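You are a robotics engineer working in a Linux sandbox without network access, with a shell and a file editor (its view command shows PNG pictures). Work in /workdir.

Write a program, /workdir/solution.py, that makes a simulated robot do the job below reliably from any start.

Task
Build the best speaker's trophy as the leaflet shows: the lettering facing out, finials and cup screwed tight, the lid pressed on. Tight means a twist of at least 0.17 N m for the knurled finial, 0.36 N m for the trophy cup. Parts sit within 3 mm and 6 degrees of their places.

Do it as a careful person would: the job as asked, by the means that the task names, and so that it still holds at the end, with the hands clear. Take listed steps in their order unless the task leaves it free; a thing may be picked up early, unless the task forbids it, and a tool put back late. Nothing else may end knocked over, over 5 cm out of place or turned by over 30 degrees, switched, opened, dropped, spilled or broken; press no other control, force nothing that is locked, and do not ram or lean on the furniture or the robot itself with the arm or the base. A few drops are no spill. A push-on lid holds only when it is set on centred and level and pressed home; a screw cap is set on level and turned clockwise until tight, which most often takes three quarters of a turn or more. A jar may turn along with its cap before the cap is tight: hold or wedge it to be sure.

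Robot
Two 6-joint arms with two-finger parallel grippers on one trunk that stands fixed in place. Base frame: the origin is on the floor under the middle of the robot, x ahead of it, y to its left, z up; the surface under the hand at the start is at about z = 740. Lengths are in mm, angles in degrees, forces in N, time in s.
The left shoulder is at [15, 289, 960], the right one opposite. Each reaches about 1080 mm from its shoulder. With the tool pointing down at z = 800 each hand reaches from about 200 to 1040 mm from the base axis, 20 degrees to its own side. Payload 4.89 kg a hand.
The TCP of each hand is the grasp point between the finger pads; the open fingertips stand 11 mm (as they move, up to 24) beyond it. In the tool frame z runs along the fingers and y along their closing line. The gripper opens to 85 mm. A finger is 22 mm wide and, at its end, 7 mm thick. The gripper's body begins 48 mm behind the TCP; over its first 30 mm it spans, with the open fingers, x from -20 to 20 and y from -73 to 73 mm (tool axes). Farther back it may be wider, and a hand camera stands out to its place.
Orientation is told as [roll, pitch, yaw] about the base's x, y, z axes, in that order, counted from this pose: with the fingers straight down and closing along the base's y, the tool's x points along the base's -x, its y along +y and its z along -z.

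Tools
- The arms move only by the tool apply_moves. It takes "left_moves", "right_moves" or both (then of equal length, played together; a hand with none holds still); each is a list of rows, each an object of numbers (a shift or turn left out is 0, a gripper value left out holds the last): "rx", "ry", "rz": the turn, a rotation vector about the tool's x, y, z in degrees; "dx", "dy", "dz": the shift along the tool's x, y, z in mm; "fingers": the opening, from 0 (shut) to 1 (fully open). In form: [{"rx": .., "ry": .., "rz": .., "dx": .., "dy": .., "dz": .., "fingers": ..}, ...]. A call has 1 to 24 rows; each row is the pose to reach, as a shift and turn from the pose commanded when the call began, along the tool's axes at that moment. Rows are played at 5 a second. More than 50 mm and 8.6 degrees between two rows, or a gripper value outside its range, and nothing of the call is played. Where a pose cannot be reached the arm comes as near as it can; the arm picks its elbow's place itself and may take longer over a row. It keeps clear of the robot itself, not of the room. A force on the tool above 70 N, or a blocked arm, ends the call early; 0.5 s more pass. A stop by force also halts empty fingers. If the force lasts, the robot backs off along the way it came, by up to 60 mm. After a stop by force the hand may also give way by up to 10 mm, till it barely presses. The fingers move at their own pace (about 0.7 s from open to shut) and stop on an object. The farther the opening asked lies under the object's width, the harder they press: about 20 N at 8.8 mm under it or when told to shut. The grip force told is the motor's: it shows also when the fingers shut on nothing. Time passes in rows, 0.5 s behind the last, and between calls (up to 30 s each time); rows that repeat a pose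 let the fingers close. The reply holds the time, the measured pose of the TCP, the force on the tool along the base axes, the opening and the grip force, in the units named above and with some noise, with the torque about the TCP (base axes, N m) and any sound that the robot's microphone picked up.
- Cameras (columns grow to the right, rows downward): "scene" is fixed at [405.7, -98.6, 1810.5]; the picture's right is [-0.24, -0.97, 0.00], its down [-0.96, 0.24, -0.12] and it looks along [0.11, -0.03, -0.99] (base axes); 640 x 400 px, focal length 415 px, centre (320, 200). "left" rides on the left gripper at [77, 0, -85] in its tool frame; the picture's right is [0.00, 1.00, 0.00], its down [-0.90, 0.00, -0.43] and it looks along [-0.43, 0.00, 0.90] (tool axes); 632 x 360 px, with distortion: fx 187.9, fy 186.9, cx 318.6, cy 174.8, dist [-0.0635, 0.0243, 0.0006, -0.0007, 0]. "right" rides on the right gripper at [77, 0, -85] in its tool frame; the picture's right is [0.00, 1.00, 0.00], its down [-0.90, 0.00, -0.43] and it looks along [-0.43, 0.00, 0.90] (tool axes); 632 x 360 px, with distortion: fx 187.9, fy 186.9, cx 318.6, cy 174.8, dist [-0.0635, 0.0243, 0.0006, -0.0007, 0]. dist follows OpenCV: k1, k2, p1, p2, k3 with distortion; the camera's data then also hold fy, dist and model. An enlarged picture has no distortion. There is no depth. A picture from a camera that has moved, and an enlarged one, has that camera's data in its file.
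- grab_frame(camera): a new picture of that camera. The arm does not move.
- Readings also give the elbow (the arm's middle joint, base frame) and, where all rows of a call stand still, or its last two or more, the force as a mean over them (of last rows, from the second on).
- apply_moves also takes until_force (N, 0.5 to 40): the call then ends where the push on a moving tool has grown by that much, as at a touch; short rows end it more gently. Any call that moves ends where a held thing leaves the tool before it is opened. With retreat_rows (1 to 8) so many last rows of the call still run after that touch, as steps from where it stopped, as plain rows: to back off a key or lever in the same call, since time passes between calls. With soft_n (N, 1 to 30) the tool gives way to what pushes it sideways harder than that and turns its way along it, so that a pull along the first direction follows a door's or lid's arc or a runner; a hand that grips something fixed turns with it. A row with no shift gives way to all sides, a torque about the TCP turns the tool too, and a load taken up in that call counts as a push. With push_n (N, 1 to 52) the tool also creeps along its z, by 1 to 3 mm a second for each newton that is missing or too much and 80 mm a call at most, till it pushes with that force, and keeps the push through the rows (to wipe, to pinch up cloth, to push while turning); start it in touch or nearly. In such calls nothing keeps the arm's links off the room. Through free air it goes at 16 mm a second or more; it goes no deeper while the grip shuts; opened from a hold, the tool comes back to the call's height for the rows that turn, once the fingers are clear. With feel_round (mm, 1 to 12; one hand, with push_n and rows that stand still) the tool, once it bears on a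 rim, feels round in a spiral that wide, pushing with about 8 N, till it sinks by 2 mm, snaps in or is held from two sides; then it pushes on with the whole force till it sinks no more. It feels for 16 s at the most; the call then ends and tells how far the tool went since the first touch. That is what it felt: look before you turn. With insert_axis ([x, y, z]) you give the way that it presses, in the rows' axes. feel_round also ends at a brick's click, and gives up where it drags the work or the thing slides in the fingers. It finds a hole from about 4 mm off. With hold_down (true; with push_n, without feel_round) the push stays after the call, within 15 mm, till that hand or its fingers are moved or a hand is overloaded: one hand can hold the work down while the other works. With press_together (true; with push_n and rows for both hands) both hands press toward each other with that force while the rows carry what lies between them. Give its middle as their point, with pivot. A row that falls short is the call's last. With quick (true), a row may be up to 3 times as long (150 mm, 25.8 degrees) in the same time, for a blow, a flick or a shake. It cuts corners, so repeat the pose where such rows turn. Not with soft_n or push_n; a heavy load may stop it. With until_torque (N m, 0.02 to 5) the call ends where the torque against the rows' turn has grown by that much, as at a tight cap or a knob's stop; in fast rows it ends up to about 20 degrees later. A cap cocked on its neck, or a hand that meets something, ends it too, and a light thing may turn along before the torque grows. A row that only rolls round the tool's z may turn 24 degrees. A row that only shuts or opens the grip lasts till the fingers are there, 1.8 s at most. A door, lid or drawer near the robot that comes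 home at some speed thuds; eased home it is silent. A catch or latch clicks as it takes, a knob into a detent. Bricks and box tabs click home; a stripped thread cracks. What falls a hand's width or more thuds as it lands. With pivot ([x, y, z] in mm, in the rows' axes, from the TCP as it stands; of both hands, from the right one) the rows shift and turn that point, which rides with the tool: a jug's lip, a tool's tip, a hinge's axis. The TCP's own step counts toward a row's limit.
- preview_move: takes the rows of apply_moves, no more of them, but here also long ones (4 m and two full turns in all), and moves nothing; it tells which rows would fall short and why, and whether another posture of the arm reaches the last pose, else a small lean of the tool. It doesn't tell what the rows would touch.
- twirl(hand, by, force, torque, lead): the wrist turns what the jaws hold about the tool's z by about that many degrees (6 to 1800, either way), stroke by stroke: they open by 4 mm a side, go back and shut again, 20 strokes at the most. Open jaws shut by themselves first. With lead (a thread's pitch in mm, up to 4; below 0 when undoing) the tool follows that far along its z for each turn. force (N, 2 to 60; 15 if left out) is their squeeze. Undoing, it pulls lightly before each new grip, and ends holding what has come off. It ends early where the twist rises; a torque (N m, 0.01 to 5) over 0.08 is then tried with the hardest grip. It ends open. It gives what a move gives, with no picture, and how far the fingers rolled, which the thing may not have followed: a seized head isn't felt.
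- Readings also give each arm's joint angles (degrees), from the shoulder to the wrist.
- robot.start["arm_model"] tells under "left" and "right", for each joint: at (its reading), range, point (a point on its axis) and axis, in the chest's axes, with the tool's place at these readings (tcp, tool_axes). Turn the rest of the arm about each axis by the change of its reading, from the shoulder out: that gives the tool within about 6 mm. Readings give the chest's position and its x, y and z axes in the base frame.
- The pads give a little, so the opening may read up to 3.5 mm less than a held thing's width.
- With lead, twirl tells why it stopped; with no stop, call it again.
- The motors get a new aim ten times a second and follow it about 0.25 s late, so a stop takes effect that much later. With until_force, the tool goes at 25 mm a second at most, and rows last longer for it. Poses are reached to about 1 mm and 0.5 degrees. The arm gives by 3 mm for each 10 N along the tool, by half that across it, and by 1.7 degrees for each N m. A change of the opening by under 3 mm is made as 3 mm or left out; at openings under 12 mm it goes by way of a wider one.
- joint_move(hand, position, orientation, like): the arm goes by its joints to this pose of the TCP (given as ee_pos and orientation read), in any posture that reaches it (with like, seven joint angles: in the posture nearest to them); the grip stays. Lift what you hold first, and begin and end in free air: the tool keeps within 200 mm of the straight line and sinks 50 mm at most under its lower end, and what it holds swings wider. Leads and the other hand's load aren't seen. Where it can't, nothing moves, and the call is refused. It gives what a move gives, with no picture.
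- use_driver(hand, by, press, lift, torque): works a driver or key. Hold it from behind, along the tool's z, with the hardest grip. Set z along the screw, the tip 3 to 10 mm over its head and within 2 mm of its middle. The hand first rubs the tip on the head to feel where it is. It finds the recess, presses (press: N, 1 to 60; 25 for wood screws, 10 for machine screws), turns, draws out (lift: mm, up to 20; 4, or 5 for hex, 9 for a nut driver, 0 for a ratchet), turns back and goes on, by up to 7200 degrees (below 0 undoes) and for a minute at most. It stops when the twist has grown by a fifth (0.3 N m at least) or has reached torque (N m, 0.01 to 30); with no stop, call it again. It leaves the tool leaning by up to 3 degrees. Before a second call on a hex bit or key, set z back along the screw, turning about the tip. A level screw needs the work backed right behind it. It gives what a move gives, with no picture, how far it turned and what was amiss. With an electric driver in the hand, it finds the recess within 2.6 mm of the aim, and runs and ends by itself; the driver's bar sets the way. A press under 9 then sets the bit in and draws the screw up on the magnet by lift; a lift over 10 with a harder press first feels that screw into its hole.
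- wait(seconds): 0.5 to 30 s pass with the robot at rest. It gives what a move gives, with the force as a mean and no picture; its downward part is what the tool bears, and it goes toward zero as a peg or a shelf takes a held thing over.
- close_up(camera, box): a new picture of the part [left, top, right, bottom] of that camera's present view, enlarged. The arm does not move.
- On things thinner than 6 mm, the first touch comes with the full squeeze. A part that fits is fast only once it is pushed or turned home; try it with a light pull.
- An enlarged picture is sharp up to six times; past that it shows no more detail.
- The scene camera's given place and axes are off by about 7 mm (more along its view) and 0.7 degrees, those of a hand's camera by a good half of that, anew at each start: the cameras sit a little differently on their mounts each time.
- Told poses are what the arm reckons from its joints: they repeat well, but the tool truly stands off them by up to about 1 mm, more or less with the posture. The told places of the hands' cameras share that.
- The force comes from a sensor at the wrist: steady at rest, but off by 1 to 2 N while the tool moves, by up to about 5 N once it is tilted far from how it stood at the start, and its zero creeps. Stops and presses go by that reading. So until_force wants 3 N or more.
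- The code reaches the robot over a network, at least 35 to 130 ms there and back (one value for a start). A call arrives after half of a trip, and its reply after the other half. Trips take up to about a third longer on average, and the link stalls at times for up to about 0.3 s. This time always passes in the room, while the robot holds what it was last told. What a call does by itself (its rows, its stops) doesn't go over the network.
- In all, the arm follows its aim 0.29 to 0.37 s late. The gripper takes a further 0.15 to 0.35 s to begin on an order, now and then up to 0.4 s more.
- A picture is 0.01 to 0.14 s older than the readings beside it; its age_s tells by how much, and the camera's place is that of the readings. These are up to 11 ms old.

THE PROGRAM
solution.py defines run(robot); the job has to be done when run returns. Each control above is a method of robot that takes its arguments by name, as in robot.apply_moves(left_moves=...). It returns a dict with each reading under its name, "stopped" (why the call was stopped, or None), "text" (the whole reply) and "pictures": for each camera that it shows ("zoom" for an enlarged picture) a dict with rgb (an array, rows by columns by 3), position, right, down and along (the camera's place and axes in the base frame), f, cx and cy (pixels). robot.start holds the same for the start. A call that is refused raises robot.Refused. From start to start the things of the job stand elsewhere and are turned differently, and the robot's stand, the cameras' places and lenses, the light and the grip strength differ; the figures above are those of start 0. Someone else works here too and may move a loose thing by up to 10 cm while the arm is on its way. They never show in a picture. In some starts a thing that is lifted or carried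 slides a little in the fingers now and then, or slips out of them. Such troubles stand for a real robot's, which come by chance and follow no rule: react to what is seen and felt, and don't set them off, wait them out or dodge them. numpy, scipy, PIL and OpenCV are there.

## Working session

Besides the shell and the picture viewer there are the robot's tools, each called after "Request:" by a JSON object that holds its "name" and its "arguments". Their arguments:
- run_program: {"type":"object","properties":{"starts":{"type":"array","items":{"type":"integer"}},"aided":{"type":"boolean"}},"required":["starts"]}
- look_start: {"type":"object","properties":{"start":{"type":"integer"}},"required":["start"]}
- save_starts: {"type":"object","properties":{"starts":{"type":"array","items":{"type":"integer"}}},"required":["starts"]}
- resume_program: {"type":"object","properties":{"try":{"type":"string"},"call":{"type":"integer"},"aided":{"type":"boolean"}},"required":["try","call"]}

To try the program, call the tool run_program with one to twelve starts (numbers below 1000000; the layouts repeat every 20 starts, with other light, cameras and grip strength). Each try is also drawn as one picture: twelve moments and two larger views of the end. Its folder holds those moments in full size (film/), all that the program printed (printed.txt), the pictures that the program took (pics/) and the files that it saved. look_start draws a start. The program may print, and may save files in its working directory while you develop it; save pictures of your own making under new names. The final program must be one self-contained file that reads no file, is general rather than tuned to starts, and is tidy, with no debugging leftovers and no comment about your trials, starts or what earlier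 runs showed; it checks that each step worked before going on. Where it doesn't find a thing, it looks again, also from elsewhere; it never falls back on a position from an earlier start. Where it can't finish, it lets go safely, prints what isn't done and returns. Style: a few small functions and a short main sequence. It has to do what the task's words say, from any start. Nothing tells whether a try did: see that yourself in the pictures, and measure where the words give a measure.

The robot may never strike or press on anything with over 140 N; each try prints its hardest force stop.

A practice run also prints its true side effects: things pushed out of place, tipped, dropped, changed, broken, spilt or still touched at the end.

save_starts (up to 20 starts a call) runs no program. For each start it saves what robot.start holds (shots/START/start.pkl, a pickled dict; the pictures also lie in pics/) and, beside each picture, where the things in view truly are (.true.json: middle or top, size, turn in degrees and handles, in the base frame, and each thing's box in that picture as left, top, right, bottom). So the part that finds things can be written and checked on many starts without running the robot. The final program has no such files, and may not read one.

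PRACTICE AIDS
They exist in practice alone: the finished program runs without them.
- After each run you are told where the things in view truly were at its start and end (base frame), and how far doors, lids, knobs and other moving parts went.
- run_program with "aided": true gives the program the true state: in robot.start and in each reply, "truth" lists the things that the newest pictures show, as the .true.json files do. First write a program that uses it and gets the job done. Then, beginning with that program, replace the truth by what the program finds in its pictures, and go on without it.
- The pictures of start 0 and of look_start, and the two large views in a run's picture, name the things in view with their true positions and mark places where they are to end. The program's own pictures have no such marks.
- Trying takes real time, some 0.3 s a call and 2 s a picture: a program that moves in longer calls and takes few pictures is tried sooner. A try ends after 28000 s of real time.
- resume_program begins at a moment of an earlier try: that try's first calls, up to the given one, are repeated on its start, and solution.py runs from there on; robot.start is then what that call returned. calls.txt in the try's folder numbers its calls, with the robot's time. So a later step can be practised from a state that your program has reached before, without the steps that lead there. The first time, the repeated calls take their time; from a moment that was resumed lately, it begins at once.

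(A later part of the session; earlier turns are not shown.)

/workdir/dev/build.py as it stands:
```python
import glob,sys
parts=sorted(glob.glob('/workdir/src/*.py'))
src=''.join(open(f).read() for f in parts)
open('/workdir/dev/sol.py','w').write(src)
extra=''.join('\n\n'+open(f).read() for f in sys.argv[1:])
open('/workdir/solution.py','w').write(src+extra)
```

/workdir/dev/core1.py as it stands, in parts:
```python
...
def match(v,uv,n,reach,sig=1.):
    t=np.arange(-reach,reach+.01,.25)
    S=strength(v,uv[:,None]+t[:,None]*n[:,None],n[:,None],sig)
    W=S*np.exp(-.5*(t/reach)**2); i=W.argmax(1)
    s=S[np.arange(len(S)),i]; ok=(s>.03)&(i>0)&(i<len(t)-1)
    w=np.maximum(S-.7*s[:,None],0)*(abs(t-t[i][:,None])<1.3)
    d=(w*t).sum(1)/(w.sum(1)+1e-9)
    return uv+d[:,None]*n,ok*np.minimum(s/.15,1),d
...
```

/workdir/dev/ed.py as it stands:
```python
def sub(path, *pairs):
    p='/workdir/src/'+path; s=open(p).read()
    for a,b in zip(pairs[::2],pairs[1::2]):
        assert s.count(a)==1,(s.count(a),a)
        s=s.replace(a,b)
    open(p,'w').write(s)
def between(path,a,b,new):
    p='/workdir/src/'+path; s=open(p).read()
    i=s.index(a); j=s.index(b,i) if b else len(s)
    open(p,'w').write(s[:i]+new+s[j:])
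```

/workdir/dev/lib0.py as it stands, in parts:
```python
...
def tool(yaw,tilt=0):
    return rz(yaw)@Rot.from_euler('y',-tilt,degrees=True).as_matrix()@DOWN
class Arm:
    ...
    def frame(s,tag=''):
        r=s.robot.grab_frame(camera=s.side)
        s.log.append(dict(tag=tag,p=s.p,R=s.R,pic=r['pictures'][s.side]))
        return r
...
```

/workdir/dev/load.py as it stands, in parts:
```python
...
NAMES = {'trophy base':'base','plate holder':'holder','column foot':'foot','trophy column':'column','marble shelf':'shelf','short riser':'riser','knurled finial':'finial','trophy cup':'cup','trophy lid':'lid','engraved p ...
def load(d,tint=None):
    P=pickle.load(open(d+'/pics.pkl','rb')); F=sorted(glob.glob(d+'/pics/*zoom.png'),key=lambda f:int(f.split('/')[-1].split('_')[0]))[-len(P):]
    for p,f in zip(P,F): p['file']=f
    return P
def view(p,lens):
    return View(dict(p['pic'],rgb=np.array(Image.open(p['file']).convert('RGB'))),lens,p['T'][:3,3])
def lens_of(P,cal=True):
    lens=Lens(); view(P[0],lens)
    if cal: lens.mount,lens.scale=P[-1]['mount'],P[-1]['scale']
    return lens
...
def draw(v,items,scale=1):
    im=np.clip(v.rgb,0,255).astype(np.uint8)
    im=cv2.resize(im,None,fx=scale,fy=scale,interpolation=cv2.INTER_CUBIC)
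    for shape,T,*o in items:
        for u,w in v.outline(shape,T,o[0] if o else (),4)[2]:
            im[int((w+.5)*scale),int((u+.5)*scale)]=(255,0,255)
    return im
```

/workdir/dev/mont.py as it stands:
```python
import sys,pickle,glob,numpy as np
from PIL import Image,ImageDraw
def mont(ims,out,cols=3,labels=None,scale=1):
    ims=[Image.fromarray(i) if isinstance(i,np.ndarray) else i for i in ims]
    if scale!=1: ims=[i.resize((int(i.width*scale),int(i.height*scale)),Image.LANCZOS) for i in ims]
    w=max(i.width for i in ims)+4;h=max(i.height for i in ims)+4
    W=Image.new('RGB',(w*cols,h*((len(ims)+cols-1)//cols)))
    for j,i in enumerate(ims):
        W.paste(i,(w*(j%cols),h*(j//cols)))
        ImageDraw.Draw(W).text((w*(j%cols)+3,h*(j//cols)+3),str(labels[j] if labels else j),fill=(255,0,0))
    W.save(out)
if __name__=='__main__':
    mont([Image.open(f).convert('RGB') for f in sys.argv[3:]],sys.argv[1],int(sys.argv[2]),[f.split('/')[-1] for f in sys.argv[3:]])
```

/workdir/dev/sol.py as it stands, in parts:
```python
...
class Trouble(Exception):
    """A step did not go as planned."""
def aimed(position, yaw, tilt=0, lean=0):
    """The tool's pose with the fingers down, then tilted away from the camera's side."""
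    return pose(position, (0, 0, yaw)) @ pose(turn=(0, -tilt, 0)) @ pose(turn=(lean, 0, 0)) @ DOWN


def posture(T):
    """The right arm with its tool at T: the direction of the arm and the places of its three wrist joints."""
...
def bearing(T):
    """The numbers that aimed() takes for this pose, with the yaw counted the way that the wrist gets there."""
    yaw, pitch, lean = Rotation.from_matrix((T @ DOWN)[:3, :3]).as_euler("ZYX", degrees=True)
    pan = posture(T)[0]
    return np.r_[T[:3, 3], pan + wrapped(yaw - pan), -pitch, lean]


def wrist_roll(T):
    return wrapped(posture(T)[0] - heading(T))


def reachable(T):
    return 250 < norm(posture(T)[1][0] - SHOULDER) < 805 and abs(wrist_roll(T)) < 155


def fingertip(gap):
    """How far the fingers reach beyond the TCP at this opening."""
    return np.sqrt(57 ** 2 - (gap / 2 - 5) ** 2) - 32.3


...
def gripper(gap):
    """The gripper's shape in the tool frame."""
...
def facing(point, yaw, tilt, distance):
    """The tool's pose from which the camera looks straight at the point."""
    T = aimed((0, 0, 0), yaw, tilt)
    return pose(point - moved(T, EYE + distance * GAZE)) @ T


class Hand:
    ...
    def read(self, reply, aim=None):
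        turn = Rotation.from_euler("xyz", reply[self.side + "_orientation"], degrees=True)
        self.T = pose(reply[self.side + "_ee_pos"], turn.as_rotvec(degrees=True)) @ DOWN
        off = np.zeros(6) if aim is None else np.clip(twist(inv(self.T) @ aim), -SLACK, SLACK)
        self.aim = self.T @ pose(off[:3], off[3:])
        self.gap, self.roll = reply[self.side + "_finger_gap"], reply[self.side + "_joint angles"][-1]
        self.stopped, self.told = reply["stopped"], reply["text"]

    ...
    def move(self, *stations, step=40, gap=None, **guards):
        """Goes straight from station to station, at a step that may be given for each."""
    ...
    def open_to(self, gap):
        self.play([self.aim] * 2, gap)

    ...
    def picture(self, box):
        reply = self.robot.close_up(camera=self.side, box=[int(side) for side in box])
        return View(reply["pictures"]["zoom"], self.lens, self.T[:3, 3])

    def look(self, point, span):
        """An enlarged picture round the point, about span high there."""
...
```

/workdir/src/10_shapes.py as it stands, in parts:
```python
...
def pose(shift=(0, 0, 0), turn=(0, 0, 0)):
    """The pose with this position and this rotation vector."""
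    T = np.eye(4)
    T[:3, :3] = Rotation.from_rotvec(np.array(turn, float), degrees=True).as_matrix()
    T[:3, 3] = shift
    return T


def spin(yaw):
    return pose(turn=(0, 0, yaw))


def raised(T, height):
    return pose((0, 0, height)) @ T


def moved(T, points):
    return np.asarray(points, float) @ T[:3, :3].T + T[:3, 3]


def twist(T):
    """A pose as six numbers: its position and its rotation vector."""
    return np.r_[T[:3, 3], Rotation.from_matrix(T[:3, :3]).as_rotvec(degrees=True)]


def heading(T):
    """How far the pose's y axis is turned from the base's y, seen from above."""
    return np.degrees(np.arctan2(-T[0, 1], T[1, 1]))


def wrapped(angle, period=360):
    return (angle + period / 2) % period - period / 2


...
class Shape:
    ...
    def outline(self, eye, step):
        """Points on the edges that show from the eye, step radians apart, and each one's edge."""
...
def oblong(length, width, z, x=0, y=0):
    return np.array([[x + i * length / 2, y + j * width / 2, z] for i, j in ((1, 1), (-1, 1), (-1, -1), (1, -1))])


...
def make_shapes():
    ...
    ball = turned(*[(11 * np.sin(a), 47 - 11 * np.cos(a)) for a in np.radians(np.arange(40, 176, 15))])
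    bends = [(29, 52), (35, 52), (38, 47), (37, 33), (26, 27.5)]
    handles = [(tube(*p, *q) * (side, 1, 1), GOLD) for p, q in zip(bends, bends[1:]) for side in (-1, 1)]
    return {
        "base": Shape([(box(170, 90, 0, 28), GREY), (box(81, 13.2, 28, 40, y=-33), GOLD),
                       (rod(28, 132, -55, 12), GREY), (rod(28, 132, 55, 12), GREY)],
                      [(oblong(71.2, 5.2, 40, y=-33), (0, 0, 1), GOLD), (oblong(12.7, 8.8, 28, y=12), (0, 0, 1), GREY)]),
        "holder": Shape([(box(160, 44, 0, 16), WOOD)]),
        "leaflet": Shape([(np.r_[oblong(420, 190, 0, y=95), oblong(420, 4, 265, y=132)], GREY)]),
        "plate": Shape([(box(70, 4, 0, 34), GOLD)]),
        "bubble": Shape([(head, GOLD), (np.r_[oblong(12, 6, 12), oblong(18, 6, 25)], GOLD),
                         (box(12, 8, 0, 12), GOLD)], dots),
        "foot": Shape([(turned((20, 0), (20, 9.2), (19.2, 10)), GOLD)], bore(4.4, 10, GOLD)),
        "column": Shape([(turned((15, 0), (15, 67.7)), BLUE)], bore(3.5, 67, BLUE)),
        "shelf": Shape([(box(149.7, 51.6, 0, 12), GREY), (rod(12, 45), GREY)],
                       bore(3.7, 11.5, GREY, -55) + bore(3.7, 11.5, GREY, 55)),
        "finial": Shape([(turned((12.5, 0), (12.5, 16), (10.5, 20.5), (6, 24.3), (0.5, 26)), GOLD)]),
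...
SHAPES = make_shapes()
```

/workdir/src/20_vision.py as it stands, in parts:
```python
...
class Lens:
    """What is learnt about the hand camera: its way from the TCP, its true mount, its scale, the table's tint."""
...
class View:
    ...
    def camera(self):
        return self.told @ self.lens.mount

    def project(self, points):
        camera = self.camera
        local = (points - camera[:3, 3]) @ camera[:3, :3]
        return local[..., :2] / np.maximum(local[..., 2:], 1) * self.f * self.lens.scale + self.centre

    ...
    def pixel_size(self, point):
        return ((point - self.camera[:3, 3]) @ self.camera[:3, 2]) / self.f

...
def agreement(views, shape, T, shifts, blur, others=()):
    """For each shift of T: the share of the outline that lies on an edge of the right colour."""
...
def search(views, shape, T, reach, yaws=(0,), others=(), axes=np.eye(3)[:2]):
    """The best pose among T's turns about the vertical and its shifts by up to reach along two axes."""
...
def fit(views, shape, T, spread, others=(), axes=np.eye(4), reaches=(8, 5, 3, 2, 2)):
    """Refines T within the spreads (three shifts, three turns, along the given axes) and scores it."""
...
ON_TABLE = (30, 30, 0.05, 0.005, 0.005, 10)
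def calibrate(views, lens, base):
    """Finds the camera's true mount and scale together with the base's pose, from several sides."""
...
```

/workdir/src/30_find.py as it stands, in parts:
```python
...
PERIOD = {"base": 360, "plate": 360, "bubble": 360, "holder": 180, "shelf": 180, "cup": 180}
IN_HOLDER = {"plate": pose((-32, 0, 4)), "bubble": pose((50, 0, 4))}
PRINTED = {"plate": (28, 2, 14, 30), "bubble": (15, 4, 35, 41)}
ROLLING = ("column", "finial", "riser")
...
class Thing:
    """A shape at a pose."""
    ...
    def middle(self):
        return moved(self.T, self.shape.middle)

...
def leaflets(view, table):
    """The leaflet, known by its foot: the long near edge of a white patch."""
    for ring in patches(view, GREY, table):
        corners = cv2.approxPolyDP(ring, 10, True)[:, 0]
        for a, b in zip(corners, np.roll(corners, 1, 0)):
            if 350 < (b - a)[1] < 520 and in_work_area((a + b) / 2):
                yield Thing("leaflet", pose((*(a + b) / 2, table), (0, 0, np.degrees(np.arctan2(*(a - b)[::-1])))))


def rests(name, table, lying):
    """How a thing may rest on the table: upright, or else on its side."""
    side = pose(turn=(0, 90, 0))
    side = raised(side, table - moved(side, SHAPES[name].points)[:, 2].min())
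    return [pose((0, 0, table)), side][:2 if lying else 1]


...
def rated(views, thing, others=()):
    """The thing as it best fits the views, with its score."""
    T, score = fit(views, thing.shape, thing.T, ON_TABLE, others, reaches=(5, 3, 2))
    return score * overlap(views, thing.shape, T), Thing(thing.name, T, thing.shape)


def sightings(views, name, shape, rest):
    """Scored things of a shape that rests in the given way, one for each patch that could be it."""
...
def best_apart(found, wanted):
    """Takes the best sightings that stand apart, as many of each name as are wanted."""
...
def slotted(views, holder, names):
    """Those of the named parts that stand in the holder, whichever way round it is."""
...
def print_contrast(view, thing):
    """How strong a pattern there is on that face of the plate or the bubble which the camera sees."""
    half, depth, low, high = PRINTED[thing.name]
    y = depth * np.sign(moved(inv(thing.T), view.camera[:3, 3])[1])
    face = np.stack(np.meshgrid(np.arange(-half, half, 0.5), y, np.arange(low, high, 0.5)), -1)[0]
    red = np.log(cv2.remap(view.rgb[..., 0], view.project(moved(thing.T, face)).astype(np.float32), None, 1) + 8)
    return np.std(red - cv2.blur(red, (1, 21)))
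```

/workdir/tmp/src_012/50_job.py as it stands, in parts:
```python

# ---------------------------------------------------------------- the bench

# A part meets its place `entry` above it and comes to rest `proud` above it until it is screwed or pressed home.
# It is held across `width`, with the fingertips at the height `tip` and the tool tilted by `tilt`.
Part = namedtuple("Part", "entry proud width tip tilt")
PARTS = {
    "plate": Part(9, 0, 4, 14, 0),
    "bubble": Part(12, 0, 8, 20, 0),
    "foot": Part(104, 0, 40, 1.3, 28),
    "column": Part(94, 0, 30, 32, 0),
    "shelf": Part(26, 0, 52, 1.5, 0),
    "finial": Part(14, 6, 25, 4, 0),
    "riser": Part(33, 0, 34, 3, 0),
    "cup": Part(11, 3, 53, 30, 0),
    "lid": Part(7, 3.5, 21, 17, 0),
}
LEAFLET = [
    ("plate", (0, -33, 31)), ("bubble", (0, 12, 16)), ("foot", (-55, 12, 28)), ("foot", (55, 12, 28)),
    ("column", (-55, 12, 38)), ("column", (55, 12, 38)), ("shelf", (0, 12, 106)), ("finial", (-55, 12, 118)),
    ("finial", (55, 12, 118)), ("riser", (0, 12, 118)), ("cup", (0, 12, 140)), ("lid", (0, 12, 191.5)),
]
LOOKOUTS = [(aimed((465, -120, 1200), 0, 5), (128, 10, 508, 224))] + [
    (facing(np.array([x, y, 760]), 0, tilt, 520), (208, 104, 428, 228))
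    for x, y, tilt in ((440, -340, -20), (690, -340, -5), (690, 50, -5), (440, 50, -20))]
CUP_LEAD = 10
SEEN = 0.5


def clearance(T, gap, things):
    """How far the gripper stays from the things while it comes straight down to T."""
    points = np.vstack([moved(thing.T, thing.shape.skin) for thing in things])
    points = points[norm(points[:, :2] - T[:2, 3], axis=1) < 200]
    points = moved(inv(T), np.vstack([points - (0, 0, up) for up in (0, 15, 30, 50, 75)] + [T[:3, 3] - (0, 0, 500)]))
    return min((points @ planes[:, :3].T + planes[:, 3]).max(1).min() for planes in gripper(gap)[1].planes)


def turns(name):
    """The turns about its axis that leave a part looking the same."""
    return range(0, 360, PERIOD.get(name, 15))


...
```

```bash
cd /workdir/dev && python - <<'E'
from ed import *
sub('30_find.py','350 < (b - a)[1] < 520','350 < (a - b)[1] < 520','np.arctan2(*(a - b)[::-1])','np.arctan2(*(b - a)[::-1])')
E
python build.py && cat > t9.py <<'E'
from load import *
import json
for d in sorted(glob.glob('../runs/01[24]_start*')):
    try: P=load(d)
    except: continue
    if len(P)<8: continue
    lens=lens_of(P); n=int(d[-2:])%20
    tl=[t for c in ('scene','left','right') for t in json.load(open(f'../shots/{n}/pics/000_{c}.true.json'))['things'] if t['name']=='leaflet'][:1]
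    L=list(leaflets(view(P[7],lens),740))
    print(d[-2:],[(l.middle.round(),round(heading(l.T))) for l in L],[(t['centre'],t['yaw']) for t in tl])
E
OMP_NUM_THREADS=1 python t9.py
```

```text
32 [(array([ 854., -178.,  872.]), -87)] [([849.0, -213.0, 873.0], -86.0)]
33 [(array([ 882., -107.,  872.]), -92)] [([871.0, -110.0, 873.0], -93.0)]
34 [(array([865., -19., 872.]), -87)] [([858.0, -24.0, 873.0], -87.0)]
35 [(array([876., -99., 872.]), -90)] [([872.0, -107.0, 873.0], -90.0)]
36 [(array([ 853., -162.,  872.]), -94)] [([845.0, -164.0, 873.0], -95.0)]
37 [(array([ 889., -194.,  872.]), -89)] [([881.0, -196.0, 873.0], -88.0)]
38 [(array([875., -92., 872.]), -90)] [([870.0, -95.0, 873.0], -91.0)]
39 [(array([859., -89., 872.]), -85)] [([852.0, -79.0, 873.0], -85.0)]
40 [(array([ 924., -184.,  872.]), -94)] []
41 [(array([881., -74., 872.]), -92)] [([875.0, -77.0, 873.0], -92.0)]
42 [(array([870., -83., 872.]), -95)] [([863.0, -83.0, 873.0], -95.0)]
43 [(array([877., -98., 872.]), -90)] [([872.0, -107.0, 873.0], -90.0)]
50 [(array([ 875., -133.,  872.]), -93)] [([867.0, -134.0, 873.0], -94.0)]
51 [(array([ 843., -134.,  872.]), -90)] [([839.0, -136.0, 873.0], -90.0)]
53 [(array([ 878., -107.,  872.]), -93)] [([871.0, -110.0, 873.0], -93.0)]
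54 [(array([865., -20., 872.]), -88)] [([858.0, -24.0, 873.0], -87.0)]
55 [(array([ 879., -109.,  872.]), -90)] [([872.0, -107.0, 873.0], -90.0)]
57 [(array([ 888., -186.,  872.]), -87)] [([881.0, -196.0, 873.0], -88.0)]
58 [(array([876., -93., 872.]), -90)] [([870.0, -95.0, 873.0], -91.0)]
59 [] [([852.0, -79.0, 873.0], -85.0)]
61 [] [([875.0, -77.0, 873.0], -92.0)]
62 [(array([866., -80., 872.]), -95)] [([863.0, -83.0, 873.0], -95.0)]
63 [(array([ 879., -103.,  872.]), -90)] [([872.0, -107.0, 873.0], -90.0)]
65 [(array([ 884., -151.,  872.]), -91)] [([878.0, -184.0, 873.0], -92.0)]
```

```bash
cd /workdir/dev && python - <<'E'
from ed import *
sub('10_shapes.py','np.r_[oblong(420, 190, 0, y=95), oblong(420, 4, 265, y=132)]','np.r_[oblong(430, 194, 0, y=89), oblong(430, 4, 265, y=126)]')
open('/workdir/src/50_job.py','w').write('''

# ---------------------------------------------------------------- the bench

# A part meets its place `entry` above it and comes to rest `proud` above it until it is screwed or pressed home.
# It is held across `width`, with the fingertips at the height `tip` and the tool tilted by `tilt`;
# a slanted grip, which only serves to shift it, takes it round the height `hold`.
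Part = namedtuple("Part", "entry proud width tip tilt hold")
PARTS = {
    "plate": Part(9, 0, 4, 14, 0, 28),
    "bubble": Part(12, 0, 8, 20, 0, 39),
    "foot": Part(104, 0, 40, 1.3, 28, 16),
    "column": Part(94, 0, 30, 32, 0, 40),
    "shelf": Part(26, 0, 52, 1.5, 0, 16),
    "finial": Part(14, 6, 25, 4, 0, 16),
    "riser": Part(33, 0, 34, 3, 0, 16),
    "cup": Part(11, 3, 53, 30, 0, 46),
    "lid": Part(7, 3.5, 21, 17, 0, 44),
}
LEAFLET = [
    ("plate", (0, -33, 31)), ("bubble", (0, 12, 16)), ("foot", (-55, 12, 28)), ("foot", (55, 12, 28)),
    ("column", (-55, 12, 38)), ("column", (55, 12, 38)), ("shelf", (0, 12, 106)), ("finial", (-55, 12, 118)),
    ("finial", (55, 12, 118)), ("riser", (0, 12, 118)), ("cup", (0, 12, 140)), ("lid", (0, 12, 191.5)),
]
LOOKOUTS = [(aimed((465, -120, 1200), 0, 5), (128, 10, 508, 224))] + [
    (facing(np.array([x, y, 760]), 0, tilt, 520), (208, 104, 428, 228))
    for x, y, tilt in ((440, -340, -20), (690, -340, -5), (690, 50, -5), (440, 50, -20))]
SPOTS = [np.array([x, y]) for x in range(320, 660, 30) for y in range(-440, 180, 30)]
CUP_LEAD = 10
SEEN = 0.5


def turns(name):
    """The turns about its axis that leave a part looking the same."""
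    return range(0, 360, PERIOD.get(name, 15))


def sides(name):
    """The headings from which a part can be held."""
    return range(0, 360, 180 if name in PERIOD else 15)


def proper_grips(name):
    """The tool's poses, in the part's frame, in which it can mount the part."""
    part = PARTS[name]
    ahead, corner = (3.5, 11) if part.tilt else (0, 0)
    grip = aimed((ahead, 0, part.tip), 0, -part.tilt) @ pose((corner, 0, -fingertip(part.width)))
    return [spin(yaw) @ grip for yaw in sides(name)]


def slanted_grips(thing, table):
    """The tool's poses, in the part's frame, in which it can lift the part and stand it upright elsewhere."""
    part = PARTS[thing.name]
    for yaw in sides(thing.name) if thing.upright else (0, 180):
        for slant in (-45, -30, -15, 15, 30, 45):
            T = thing.T @ aimed((0, 0, part.hold), yaw, slant) @ pose((0, 0, 9 - fingertip(part.width)))
            if T[2, 2] < -0.65:
                lowest = moved(T, oblong(22, 1, fingertip(part.width)))[:, 2].min()
                yield inv(thing.T) @ raised(T, max(table + 2 - lowest, 0))


def clearance(T, gap, things):
    """How far the gripper and the wrist stay from the things while they come straight down to T."""
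    points = np.vstack([moved(thing.T, thing.shape.skin) for thing in things])
    wrist = min(norm(points - joint, axis=1).min() for joint in posture(T)[1]) - 60
    points = points[norm(points[:, :2] - T[:2, 3], axis=1) < 230]
    points = moved(inv(T), np.vstack([points - (0, 0, up) for up in (0, 15, 30, 50, 75)] + [T[:3, 3] - (0, 0, 500)]))
    return min(wrist, *[(points @ planes[:, :3].T + planes[:, 3]).max(1).min() for planes in gripper(gap)[1].planes])


class Bench:
    """The hand and what is known of the things before it. The load's pose is in the tool frame."""

    def __init__(self, hand):
        self.hand, self.table, self.todo = hand, 740.0, list(LEAFLET)
        self.things, self.leaflet, self.trophy, self.load, self.tried = [], [], None, None, []

    # ---- getting about

    def aloft(self, T):
        """T, raised until the hand and its load are over the top of everything."""
        top = max([self.table + 135] + [thing.points[:, 2].max() for thing in self.things])
        points = np.vstack([gripper(10)[1].points] + ([self.load.points] if self.load else []))
        low = min(moved(T, points)[:, 2].min(), posture(T)[1][:, 2].min() - 60)
        return raised(T, max(top + 35 - low, 0))

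    def travel(self, T, gap=None):
        if not self.hand.move(self.aloft(self.hand.aim), self.aloft(T), T, step=(40, 40, 25), gap=gap):
            raise Trouble(f"the arm did not get through: {self.hand.stopped}")

    def roomiest(self, options, tool, gap, thing=None):
        """The option whose pose of the tool suits best, and the room round the hand there."""
        others, rated_options = [other for other in self.things + self.leaflet if other is not thing], []
        for option in options:
            T = tool(option)
            if reachable(T) and reachable(self.aloft(T)):
                room = min(clearance(T, gap, others), 15)
                repeats = sum(norm(twist(inv(T) @ earlier)) < 25 for earlier in self.tried)
                merit = room - abs(wrist_roll(T)) / 40 - abs(bearing(T)[4]) / 10 - 4 * repeats
                rated_options.append((merit, option, room))
        return max(rated_options, key=lambda rating: rating[0], default=(0, None, -np.inf))[1:]

    # ---- looking

    def around(self, thing):
        """What may hide parts of the thing from the camera."""
        hand = self.hand
        others = [(other.shape, other.T) for other in self.things if other is not thing]
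        if self.load not in (None, thing):
            others.append((self.load.shape, hand.T @ self.load.T))
        return others + [(gripper(round(hand.gap))[0], hand.T)]

    def overlook(self):
        for T, box in LOOKOUTS:
            self.travel(T)
            yield self.hand.picture(box)

    def look_from(self, thing, yaw, tilt=15):
        """A slanting look at the thing along this heading."""
        self.travel(self.aloft(facing(thing.middle, np.clip(yaw, -100, 110), tilt, 300)))
        return self.hand.look(thing.middle, 2 * thing.shape.radius + 40)

    def find_base(self):
        """Finds the base and looks at it from all sides, which sets the camera right."""
        hand, shape = self.hand, SHAPES["base"]
        for view in self.overlook():
            for base in best_apart(sightings([view], "base", shape, pose((0, 0, self.table))), ["base"]):
                point, views = moved(base.T, (0, 0, 50)), []
                for side in ((-110, 0, 270), (-55, -25, 270), (0, 20, 310), (0, -30, 270), (65, 15, 310), (130, 0, 270)):
                    self.travel(facing(point, *side))
                    views.append(hand.look(point, 200))
                base.T = calibrate(views, hand.lens, base.T)
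                if min(agreement([view], shape, base.T, np.zeros((1, 3)), 2) for view in views) > SEEN:
                    self.things, self.trophy, self.table = [base], base, base.T[2, 3]
                    return
                hand.lens.mount, hand.lens.scale = np.eye(4), 1.0
        raise Trouble("the base was not found")

    def candidates(self, views, name):
        """The scored sightings of one kind of thing; the part that is due may also lie on its side."""
        shape = self.trophy.shape if name == "base" else SHAPES[name]
        lying = name in ROLLING and name == self.todo[0][0]
        return [found for rest in rests(name, self.table, lying) for found in sightings(views, name, shape, rest)]

    def survey(self):
        """Finds the trophy, the leaflet, the holder and the parts that are still to go on."""
        views = list(self.overlook())
        self.leaflet = self.leaflet or list(leaflets(views[0], self.table))
        wanted = ["base", "holder"] + [name for name, _ in self.todo]
        found = [sighting for name in sorted(set(wanted) - set(IN_HOLDER)) for sighting in self.candidates(views, name)]
        things = best_apart(found + [rated(views, self.trophy)], wanted)
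        self.things = [self.trophy] + [thing for thing in things if thing.name != "base"]
        for thing in things:
            if thing.name == "base":
                self.trophy.T = thing.T
            if thing.name == "holder":
                self.things += slotted(views, thing, wanted)
        for thing in things:
            if thing.name in ROLLING and thing.name == self.todo[0][0]:
                self.inspect(thing)

    def inspect(self, thing):
        """Tells from two close looks whether a round part stands or lies."""
        views = [self.look_from(thing, yaw, 0) for yaw in (-40, 50)]
        near = [found for found in self.candidates(views, thing.name) if norm(found[1].middle - thing.middle) < 25]
        for best in best_apart(near, [thing.name]):
            thing.T = best.T

    def sight(self, thing, reach, view=None):
        """Looks at a thing closely and corrects its pose; it has to be seen within reach of where it was."""
        view = view or self.hand.look(thing.middle, 2 * (thing.shape.radius + reach))
        others = self.around(thing)
        T = search([view], thing.shape, thing.T, reach, others=others) if reach else thing.T
        T, score = fit([view], thing.shape, T, ON_TABLE, others)
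        if score < SEEN:
            raise Trouble(f"the {thing.name} is not where it was")
        thing.T = T

    def read_face(self, thing):
        """Looks at a face of the plate or the bubble and notes which side is the printed one."""
        view = self.look_from(thing, wrapped(heading(thing.T) + 90, 180))
        self.sight(thing, 8, view)
        if (print_contrast(view, thing) > 0.15) != (moved(inv(thing.T), view.camera[:3, 3])[1] < 0):
            thing.T = thing.T @ spin(180)

    def look_at_place(self, name, place):
        """The part as it is seen at its place on the trophy, if it is there."""
        thing, square = Thing(name, self.trophy.T @ place), wrapped(heading(self.trophy.T) + 90, 180)
        for yaw in (square, square + 45, square - 45):
            view = self.look_from(thing, yaw)
            self.sight(self.trophy, 10)
            thing.T, score = fit([view], thing.shape, self.trophy.T @ place, (1, 0.5, 3, 0.01, 4, 2),
                                 self.around(thing), self.trophy.T)
            if score > SEEN:
                return thing
        return None

    def view_of_load(self):
        T = self.hand.T @ self.load.T
        return self.hand.look(moved(T, self.load.shape.middle) - (0, 0, 8), 1.6 * self.load.shape.radius + 40)

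    def has_slid(self):
        """Looks whether the load has slid in the fingers; if so, notes how it sits now."""
        if not self.holds():
            raise Trouble("the part slipped out of the fingers")
        hand, shape, view = self.hand, self.load.shape, self.view_of_load()
        T, others = hand.T @ self.load.T, self.around(self.load)
        now = slide(view, shape, T, others, spin(heading(hand.T)))
        if now is not T:
            self.load.T = inv(hand.T) @ now
        return now is not T

    # ---- handling

    def holds(self):
        if self.load and self.hand.gap < 0.6 * PARTS[self.load.name].width:
            self.load = None
        return self.load is not None

    def take(self, thing, grip):
        """Closes the fingers on the thing, measures how it sits in them and lifts it a little."""
        hand, part = self.hand, PARTS[thing.name]
        self.tried.append(thing.T @ grip)
        self.travel(raised(thing.T @ grip, 45 if thing.name in PRINTED else 85 - part.tip), part.width + 22)
        self.sight(thing, 0 if thing.name in PRINTED else 20)
        T = thing.T @ grip
        if not hand.move(raised(T, hand.aim[2, 3] - T[2, 3] - 5), raised(T, 4), T, step=(5, 5, 2), until_force=6):
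            raise Trouble(f"the hand met something on its way down to the {thing.name}")
        hand.open_to(0)
        if abs(hand.gap - part.width) > min(4, part.width / 3):
            hand.open_to(part.width + 22)
            raise Trouble(f"the fingers missed the {thing.name}")
        self.things.remove(thing)
        self.load = Thing(thing.name, inv(hand.T) @ thing.T)
        self.load.T[1, 3] = 0
        T, _ = fit([self.view_of_load()], thing.shape, hand.T @ self.load.T, (1.5, 1.5, 0.01, 0.01, 0.01, 0.3),
                   self.around(self.load))
        self.load.T = inv(hand.T) @ T
        hand.move(raised(hand.aim, 20), step=10)

    def best_grip(self, thing):
        """The best proper grip that also gets the part to the trophy, and the room that it leaves."""
        grips = [grip for grip in proper_grips(thing.name) if thing.upright
                 and any(reachable(self.trophy.T @ spin(yaw) @ grip) for yaw in turns(thing.name))]
        return self.roomiest(grips, lambda grip: thing.T @ grip, PARTS[thing.name].width + 22, thing)

    def pick(self, name):
        """Takes up a part; one that lies, is hemmed in or is too far away is first stood on a free spot."""
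        thing = next((thing for thing in self.things if thing.name == name), None)
        if thing is None:
            raise Trouble(f"no {name} was found")
        if name in PRINTED:
            self.read_face(thing)
        grip, room = self.best_grip(thing)
        if room < 2:
            slanted, more_room = self.roomiest(slanted_grips(thing, self.table), lambda grip: thing.T @ grip,
                                               PARTS[name].width + 22, thing)
            if more_room > room + 2:
                self.take(thing, slanted)
                thing = self.set_down()
                grip, room = self.best_grip(thing)
        if grip is None:
            raise Trouble(f"the {name} is out of reach")
        self.take(thing, grip)

    def lower(self, T, entry):
        """Lowers the load until it is borne, slowly at the entry and near T; tells how far above T that is."""
        hand, height = self.hand, self.hand.T[2, 3] - T[2, 3]
        for force in (4, 4, 5, 6):
            stages = [stage for stage in ((entry + 3, 4), (max(entry - 3, 3), 0.7), (3, 5), (-9, 0.7)) if stage[0] < height]
            hand.move(*[raised(T, level) for level, _ in stages], step=[step for _, step in stages], until_force=force)
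            if not self.holds():
                raise Trouble("the part slipped out of the fingers")
            before, height = height, hand.T[2, 3] - T[2, 3]
            if height < 1 or before - height < 1:
                break
        return height

    def hover(self, position):
        """Brings the load over the trophy and looks at that; gives the pose on the base that the load is to take."""
        name, grip = self.load.name, inv(self.load.T)
        places = [pose(position, (0, 0, yaw + CUP_LEAD * (name == "cup"))) for yaw in turns(name)]
        place, _ = self.roomiest(places, lambda place: self.trophy.T @ place @ grip, PARTS[name].width + 14)
        if place is None:
            raise Trouble(f"the place of the {name} is out of reach")
        self.travel(self.aloft(self.trophy.T @ place @ grip @ pose((0, 70 * (name == "shelf"), 0))))
        self.sight(self.trophy, 6, self.hand.look(moved(self.trophy.T @ place, (0, 0, -0.3 * position[2])), 190))
        return place

    def put(self, place):
        """Lowers the load into its place; where it catches, it tries again a little to either side."""
        hand, name, part = self.hand, self.load.name, PARTS[self.load.name]
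        for aside in (0, 1.2, -1.2, 2.4, -2.4):
            T = self.trophy.T @ raised(place, part.proud) @ inv(self.load.T) @ pose((aside, 0, 0))
            hand.move(raised(T, part.entry - part.proud + 14), step=15)
            if self.has_slid():
                raise Trouble(f"the {name} slid in the fingers")
            if self.lower(T, part.entry - part.proud) < 2.5:
                return
            hand.move(raised(hand.aim, T[2, 3] + part.entry + 10 - hand.aim[2, 3]), step=5)
        raise Trouble(f"the {name} did not go into its place")

    def let_go(self):
        """Opens the fingers and lifts them clear."""
        hand = self.hand
        if self.load:
            hand.open_to(PARTS[self.load.name].width + 14)
        self.load = None
        hand.move(raised(hand.aim, 50), step=20)

    def set_down(self):
        """Stands the load on a free spot of the table."""
        hand, load = self.hand, self.load
        points = np.vstack([moved(thing.T, thing.shape.skin) for thing in self.things + self.leaflet])

        def merit(spot):
            room = (norm(points[:, :2] - spot, axis=1) - (points[:, 2] - self.table) / 3).min()
            return min(room - load.shape.radius, 60) - norm(spot - hand.T[:2, 3]) / 20

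        places = [pose((*max(SPOTS, key=merit), self.table)) @ spin(yaw) for yaw in range(0, 360, 30)]
        place, _ = self.roomiest(places, lambda place: place @ inv(load.T), PARTS[load.name].width + 14)
        self.travel(raised(place @ inv(load.T), 50))
        self.has_slid()
        self.lower(place @ inv(load.T), 4)
        self.let_go()
        self.things.insert(0, Thing(load.name, place))
        return self.things[0]

    def empty_hand(self):
        try:
            if self.holds():
                self.set_down()
        except (Trouble, self.hand.robot.Refused) as trouble:
            print(f"While setting a part down: {trouble}.")
        self.let_go()
''')
s=open('/workdir/src/30_find.py').read()
open('/workdir/src/30_find.py','w').write(s+'''

def slide(view, shape, T, others, level):
    """The pose of a held part that was at T and may have slid between the pads; T itself if it has not."""
    far = search([view], shape, raised(T, -15), 24, others=others, axes=level[:3, ::2].T * [[0.35], [1]])
    (near, near_score), (far, far_score) = [fit([view], shape, start, (3, 0.01, 3, 0.01, 3, 0.01), others, level)
                                            for start in (T, far)]
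    now = far if far_score > near_score + 0.05 else near
    points, _, pixels, normals = view.outline(shape, T, others)
    shift = ((view.project(moved(now, points)) - pixels) * normals).sum(1) * view.pixel_size(T[:3, 3])
    return now if np.sqrt(np.mean(shift ** 2)) > 0.6 else T
''')
E
python build.py && cat > t10.py <<'E'
"""in-hand slide statistics on the 012 runs"""
from load import *
import re
def stats(v,shape,T,others,level):
    far = search([v], shape, raised(T, -15), 24, others=others, axes=level[:3, ::2].T * [[0.35], [1]])
    (near, ns), (far, fs) = [fit([v], shape, start, (3, 0.01, 3, 0.01, 3, 0.01), others, level) for start in (T, far)]
    now = far if fs > ns + 0.05 else near
    points, _, pixels, normals = v.outline(shape, T, others)
    sh=((v.project(moved(now, points)) - pixels) * normals).sum(1) * v.pixel_size(T[:3, 3])
    s0=agreement([v],shape,T,np.zeros((1,3)),2,others)[0]
    d=level[:3,:3].T@(now[:3,3]-T[:3,3]); p=twist(inv(level)@now@inv(T)@level)[4]
    return np.sqrt(np.mean(sh**2)),s0,ns,fs,d[0],d[2],p
out=[]
for d in sys.argv[1:]:
    P=load(d); lens=Lens(); lens.__dict__=pickle.load(open(d+'/lens2.pkl','rb')); ref=None
    for l in open(d+'/log.txt'):
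        if 'sight' in l and 'trophy' not in l and l.startswith('  #') and 'TROUBLE' not in l: ref=None
        m=re.match(r'  # (\d+) still (\w+)',l)
        if not m: continue
        p=P[int(m[1])]; name=m[2]; shape=SHAPES[name]; v=view(p,lens); others=[(gripper(round(p['gap']))[0],p['T'])]; level=spin(heading(p['T']))
        tr=min([t for t in p['truth'] if NAMES.get(t['name'])==name],key=lambda t:norm(t['centre']-p['T'][:3,3]),default=None)
        if tr is None: continue
        c=level[:3,:3].T@(tr['centre']-p['T'][:3,3])
        if ref is None:
            G=proper_grips(name)[0]
            T=max([fit([v],shape,p['T']@inv(G)@spin(y),(1.5,1.5,.01,.01,.01,.3),others) for y in (0,180)[:1+(name=='bubble')]],key=lambda f:f[1])[0]; ref=(inv(p['T'])@T,c); continue
        r=stats(v,shape,p['T']@ref[0],others,level)
        out.append((d[-2:],p['n'],name,r,c-ref[1],tr['tilt']))
pickle.dump(out,open('../tmp/slide%s.pkl'%sys.argv[1][-2:],'wb'))
E
export OMP_NUM_THREADS=1; (python t10.py ../runs/012_start3[2-7] & python t10.py ../runs/012_start3[89] ../runs/012_start4*; wait) 2>&1 | tail; python - <<'E'
import pickle,numpy as np
np.set_printoptions(precision=2,suppress=True,linewidth=200)
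o=pickle.load(open('../tmp/slide32.pkl','rb'))+pickle.load(open('../tmp/slide38.pkl','rb'))
for n in 'plate bubble foot column shelf finial riser cup lid'.split():
    a=np.array([r[3] for r in o if r[2]==n]); print(n,len(a),'rms pct',np.percentile(a[:,0],[50,80,95,100]),'s0',np.percentile(a[:,1],[0,50]),'gain',np.percentile(a[:,2]-a[:,1],[50,95]),'sd',a[:,4:].std(0))
for r in o:
    if r[3][0]>0.55: print(r[0],r[1],r[2],np.array(r[3]),r[4].round(0),r[5])
E
```

```text
plate 12 rms pct [0.16 0.18 0.24 0.24] s0 [0.71 0.78] gain [0.03 0.09] sd [0.24 0.5  0.4 ]
bubble 22 rms pct [0.27 0.35 0.42 0.44] s0 [0.77 0.89] gain [0.02 0.09] sd [0.51 0.84 0.68]
foot 82 rms pct [0.22 0.31 0.4  0.45] s0 [0.75 0.83] gain [0.03 0.1 ] sd [0.17 0.65 1.32]
column 68 rms pct [0.67 0.96 1.09 1.13] s0 [0.39 0.63] gain [0.09 0.23] sd [0.8  0.64 0.71]
shelf 22 rms pct [0.31 0.79 1.31 1.36] s0 [0.42 0.84] gain [0.02 0.34] sd [0.5  1.5  0.69]
finial 30 rms pct [0.17 0.4  0.48 0.52] s0 [0.58 0.74] gain [0.04 0.19] sd [0.57 0.54 0.8 ]
riser 14 rms pct [0.25 0.36 0.5  0.5 ] s0 [0.53 0.63] gain [0.03 0.13] sd [0.49 0.93 0.28]
cup 14 rms pct [0.2  0.36 0.39 0.39] s0 [0.6 0.7] gain [0.01 0.03] sd [0.26 0.4  0.27]
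lid 10 rms pct [0.27 0.31 0.42 0.42] s0 [0.71 0.75] gain [0.01 0.04] sd [0.09 0.43 0.22]
32 52 column [ 0.58  0.84  0.88  0.88 -0.41 -0.11  1.18] [1. 0. 0.] 0
32 54 column [ 0.58  0.84  0.88  0.88 -0.39 -0.14  1.19] [1. 0. 0.] 0
32 66 shelf [ 0.8   0.86  0.88  0.88 -0.61  0.08 -1.06] [0. 0. 0.] 0
32 68 shelf [ 0.79  0.86  0.88  0.88 -0.61  0.12 -1.06] [ 0. -0.  0.] 0
33 124 column [ 0.99  0.74  0.9   0.91  2.89 -2.52  0.16] [ 1.  1. -0.] 1
33 126 column [ 0.99  0.75  0.91  0.91  2.9  -2.53  0.16] [ 1.  0. -0.] 1
33 128 column [ 0.68  0.56  0.73  0.74  2.46 -1.47 -0.83] [ 0.  0. -0.] 0
33 130 column [ 0.71  0.58  0.74  0.75  2.57 -1.51 -0.88] [ 0.  0. -0.] 0
34 51 column [ 0.57  0.76  0.78  0.78  0.29 -0.93  1.13] [-0. -0.  0.] 0
34 53 column [ 0.56  0.75  0.77  0.78  0.32 -0.96  1.11] [-0. -0.  1.] 0
35 62 shelf [ 0.63  0.85  0.9   0.88  0.84 -0.42 -1.99] [0. 0. 1.] 0
35 64 shelf [ 0.68  0.84  0.9   0.85  0.9  -0.51 -2.17] [0. 1. 1.] 0
36 55 column [ 0.95  0.77  0.88  0.88  2.61 -2.92  0.65] [ 0. -0.  0.] 0
36 57 column [ 0.97  0.75  0.88  0.88  2.63 -2.97  0.67] [-0. -0.  0.] 0
36 62 shelf [ 1.33  0.42  0.78  0.8   1.29 -4.42 -0.57] [-0.  0. -4.] 1
36 64 shelf [ 1.36  0.46  0.81  0.66  1.29 -4.59 -0.48] [ 0.  1. -4.] 0
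37 44 column [ 0.67  0.6   0.67  0.68  0.69 -1.19 -0.47] [0. 1. 1.] 0
37 46 column [ 0.69  0.6   0.67  0.68  0.66 -1.15 -0.49] [ 0.  0. -0.] 0
39 48 column [ 1.12  0.47  0.71  0.71  0.74 -1.73 -0.65] [0. 1. 1.] 0
39 50 column [ 1.13  0.48  0.7   0.71  0.74 -1.69 -0.69] [0. 1. 1.] 0
39 63 column [ 0.96  0.44  0.64  0.61  0.55 -1.58 -0.51] [-0.  0. -1.] 0
39 65 column [ 0.96  0.44  0.66  0.61  0.65 -1.65 -0.54] [-0. -1. -1.] 0
39 67 column [ 1.11  0.46  0.7   0.56  1.36 -1.86 -1.15] [ 0. -0. -1.] 1
39 69 column [ 1.11  0.46  0.69  0.69  1.22 -1.77 -1.12] [-0. -1. -1.] 1
39 71 column [ 1.05  0.4   0.7   0.54  2.08 -2.82 -0.79] [ 0. -0. -0.] 1
39 73 column [ 1.04  0.39  0.68  0.56  2.05 -2.8  -0.78] [-0. -0. -0.] 1
39 75 column [ 0.95  0.51  0.73  0.61  2.11 -2.63 -0.81] [ 0. -1. -0.] 1
39 83 column [ 0.86  0.51  0.65  0.61  0.59 -1.61 -0.26] [ 0. -0. -0.] 0
39 85 column [ 0.85  0.5   0.65  0.66  0.55 -1.6  -0.22] [-0. -1. -0.] 0
39 87 column [ 0.83  0.53  0.7   0.72  0.73 -1.75 -0.19] [ 0.  0. -0.] 1
39 89 column [ 0.84  0.53  0.7   0.7   0.7  -1.72 -0.21] [-0. -0. -0.] 1
39 91 column [ 0.76  0.62  0.72  0.73  0.96 -1.46 -0.55] [-0. -0.  0.] 0
39 93 column [ 0.74  0.57  0.69  0.67  0.83 -1.43 -0.46] [-0. -0.  0.] 0
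39 95 column [ 0.96  0.5   0.69  0.62  1.96 -2.41 -0.77] [ 0. -1.  1.] 1
39 103 column [ 0.9   0.5   0.67  0.66  0.99 -2.04 -0.36] [-0.  0.  0.] 0
39 105 column [ 0.75  0.48  0.63  0.63  0.97 -2.78  0.82] [-0.  0.  0.] 0
39 107 column [ 0.88  0.54  0.71  0.68  0.98 -1.87 -0.38] [-0.  0.  1.] 0
39 109 column [ 0.87  0.56  0.72  0.71  0.92 -1.84 -0.33] [ 0. -0.  0.] 0
39 111 column [ 1.04  0.51  0.7   0.64  1.28 -1.82 -0.89] [-0. -0.  1.] 0
39 113 column [ 1.03  0.51  0.7   0.7   1.24 -1.79 -0.87] [-0. -1.  0.] 0
39 115 column [ 0.62  0.64  0.76  0.74  1.04 -2.5   0.79] [-1. -1.  1.] 0
39 135 column [ 0.96  0.7   0.72  0.73  1.99 -2.25  0.87] [-0. -0.  0.] 1
40 51 column [ 0.56  0.84  0.9   0.9  -0.19 -0.5   1.19] [-0.  0.  0.] 0
40 53 column [ 0.56  0.83  0.9   0.9  -0.2  -0.53  1.21] [-0.  0.  0.] 0
40 66 shelf [ 0.79  0.8   0.86  0.87 -0.11  1.86  0.08] [-0. -0.  2.] 0
40 73 shelf [ 0.82  0.84  0.86  0.84 -0.12  1.94  0.02] [ 0. -1.  2.] 0
41 48 column [ 0.6   0.79  0.84  0.85  1.3  -1.52  0.72] [-1. -0.  1.] 0
41 50 column [ 0.62  0.78  0.85  0.85  1.32 -1.56  0.74] [0. 0. 0.] 0
41 55 column [ 0.57  0.65  0.77  0.77  0.78 -2.09  0.6 ] [0. 0. 1.] 0
41 57 column [ 0.58  0.65  0.78  0.77  0.79 -2.13  0.62] [ 1.  0. -0.] 0
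42 44 column [ 0.98  0.62  0.79  0.79  0.67 -1.47 -0.42] [ 0. -1. -1.] 0
42 46 column [ 1.    0.62  0.81  0.8   0.69 -1.48 -0.45] [ 0. -1. -0.] 0
42 51 column [ 0.69  0.79  0.78  0.79  1.35 -1.67  0.8 ] [-1.  1.  0.] 0
42 53 column [ 0.68  0.8   0.78  0.78  1.32 -1.62  0.79] [-1.  1.  0.] 0
```

```bash
cd /workdir/dev && export OMP_NUM_THREADS=1 && cat > t11.py <<'E'
from load import *
ims=[]
for s,ns in ((39,(47,48)),(36,(54,55)),(32,(65,66))):
    d=f'../runs/012_start{s}'; P=load(d); lens=Lens(); lens.__dict__=pickle.load(open(d+'/lens2.pkl','rb')); name='column' if s!=32 else 'shelf'; shape=SHAPES[name]; ref=None
    for n in ns:
        p=P[n]; v=view(p,lens); others=[(gripper(round(p['gap']))[0],p['T'])]
        if ref is None: ref=inv(p['T'])@fit([v],shape,p['T']@inv(proper_grips(name)[0]),(1.5,1.5,.01,.01,.01,.3),others)[0]; print(twist(ref@proper_grips(name)[0]))
        ims.append(draw(v,[(shape,p['T']@ref,others)],1.3))
mont(ims,'../tmp/m.jpg',2)
E
python t11.py
```

```text
[-0.11  0.26 -0.    0.   -0.    0.01]
[ 0.67  0.69  0.    0.    0.   -0.  ]
[-1.02  0.33 -0.    0.   -0.   -0.06]
```

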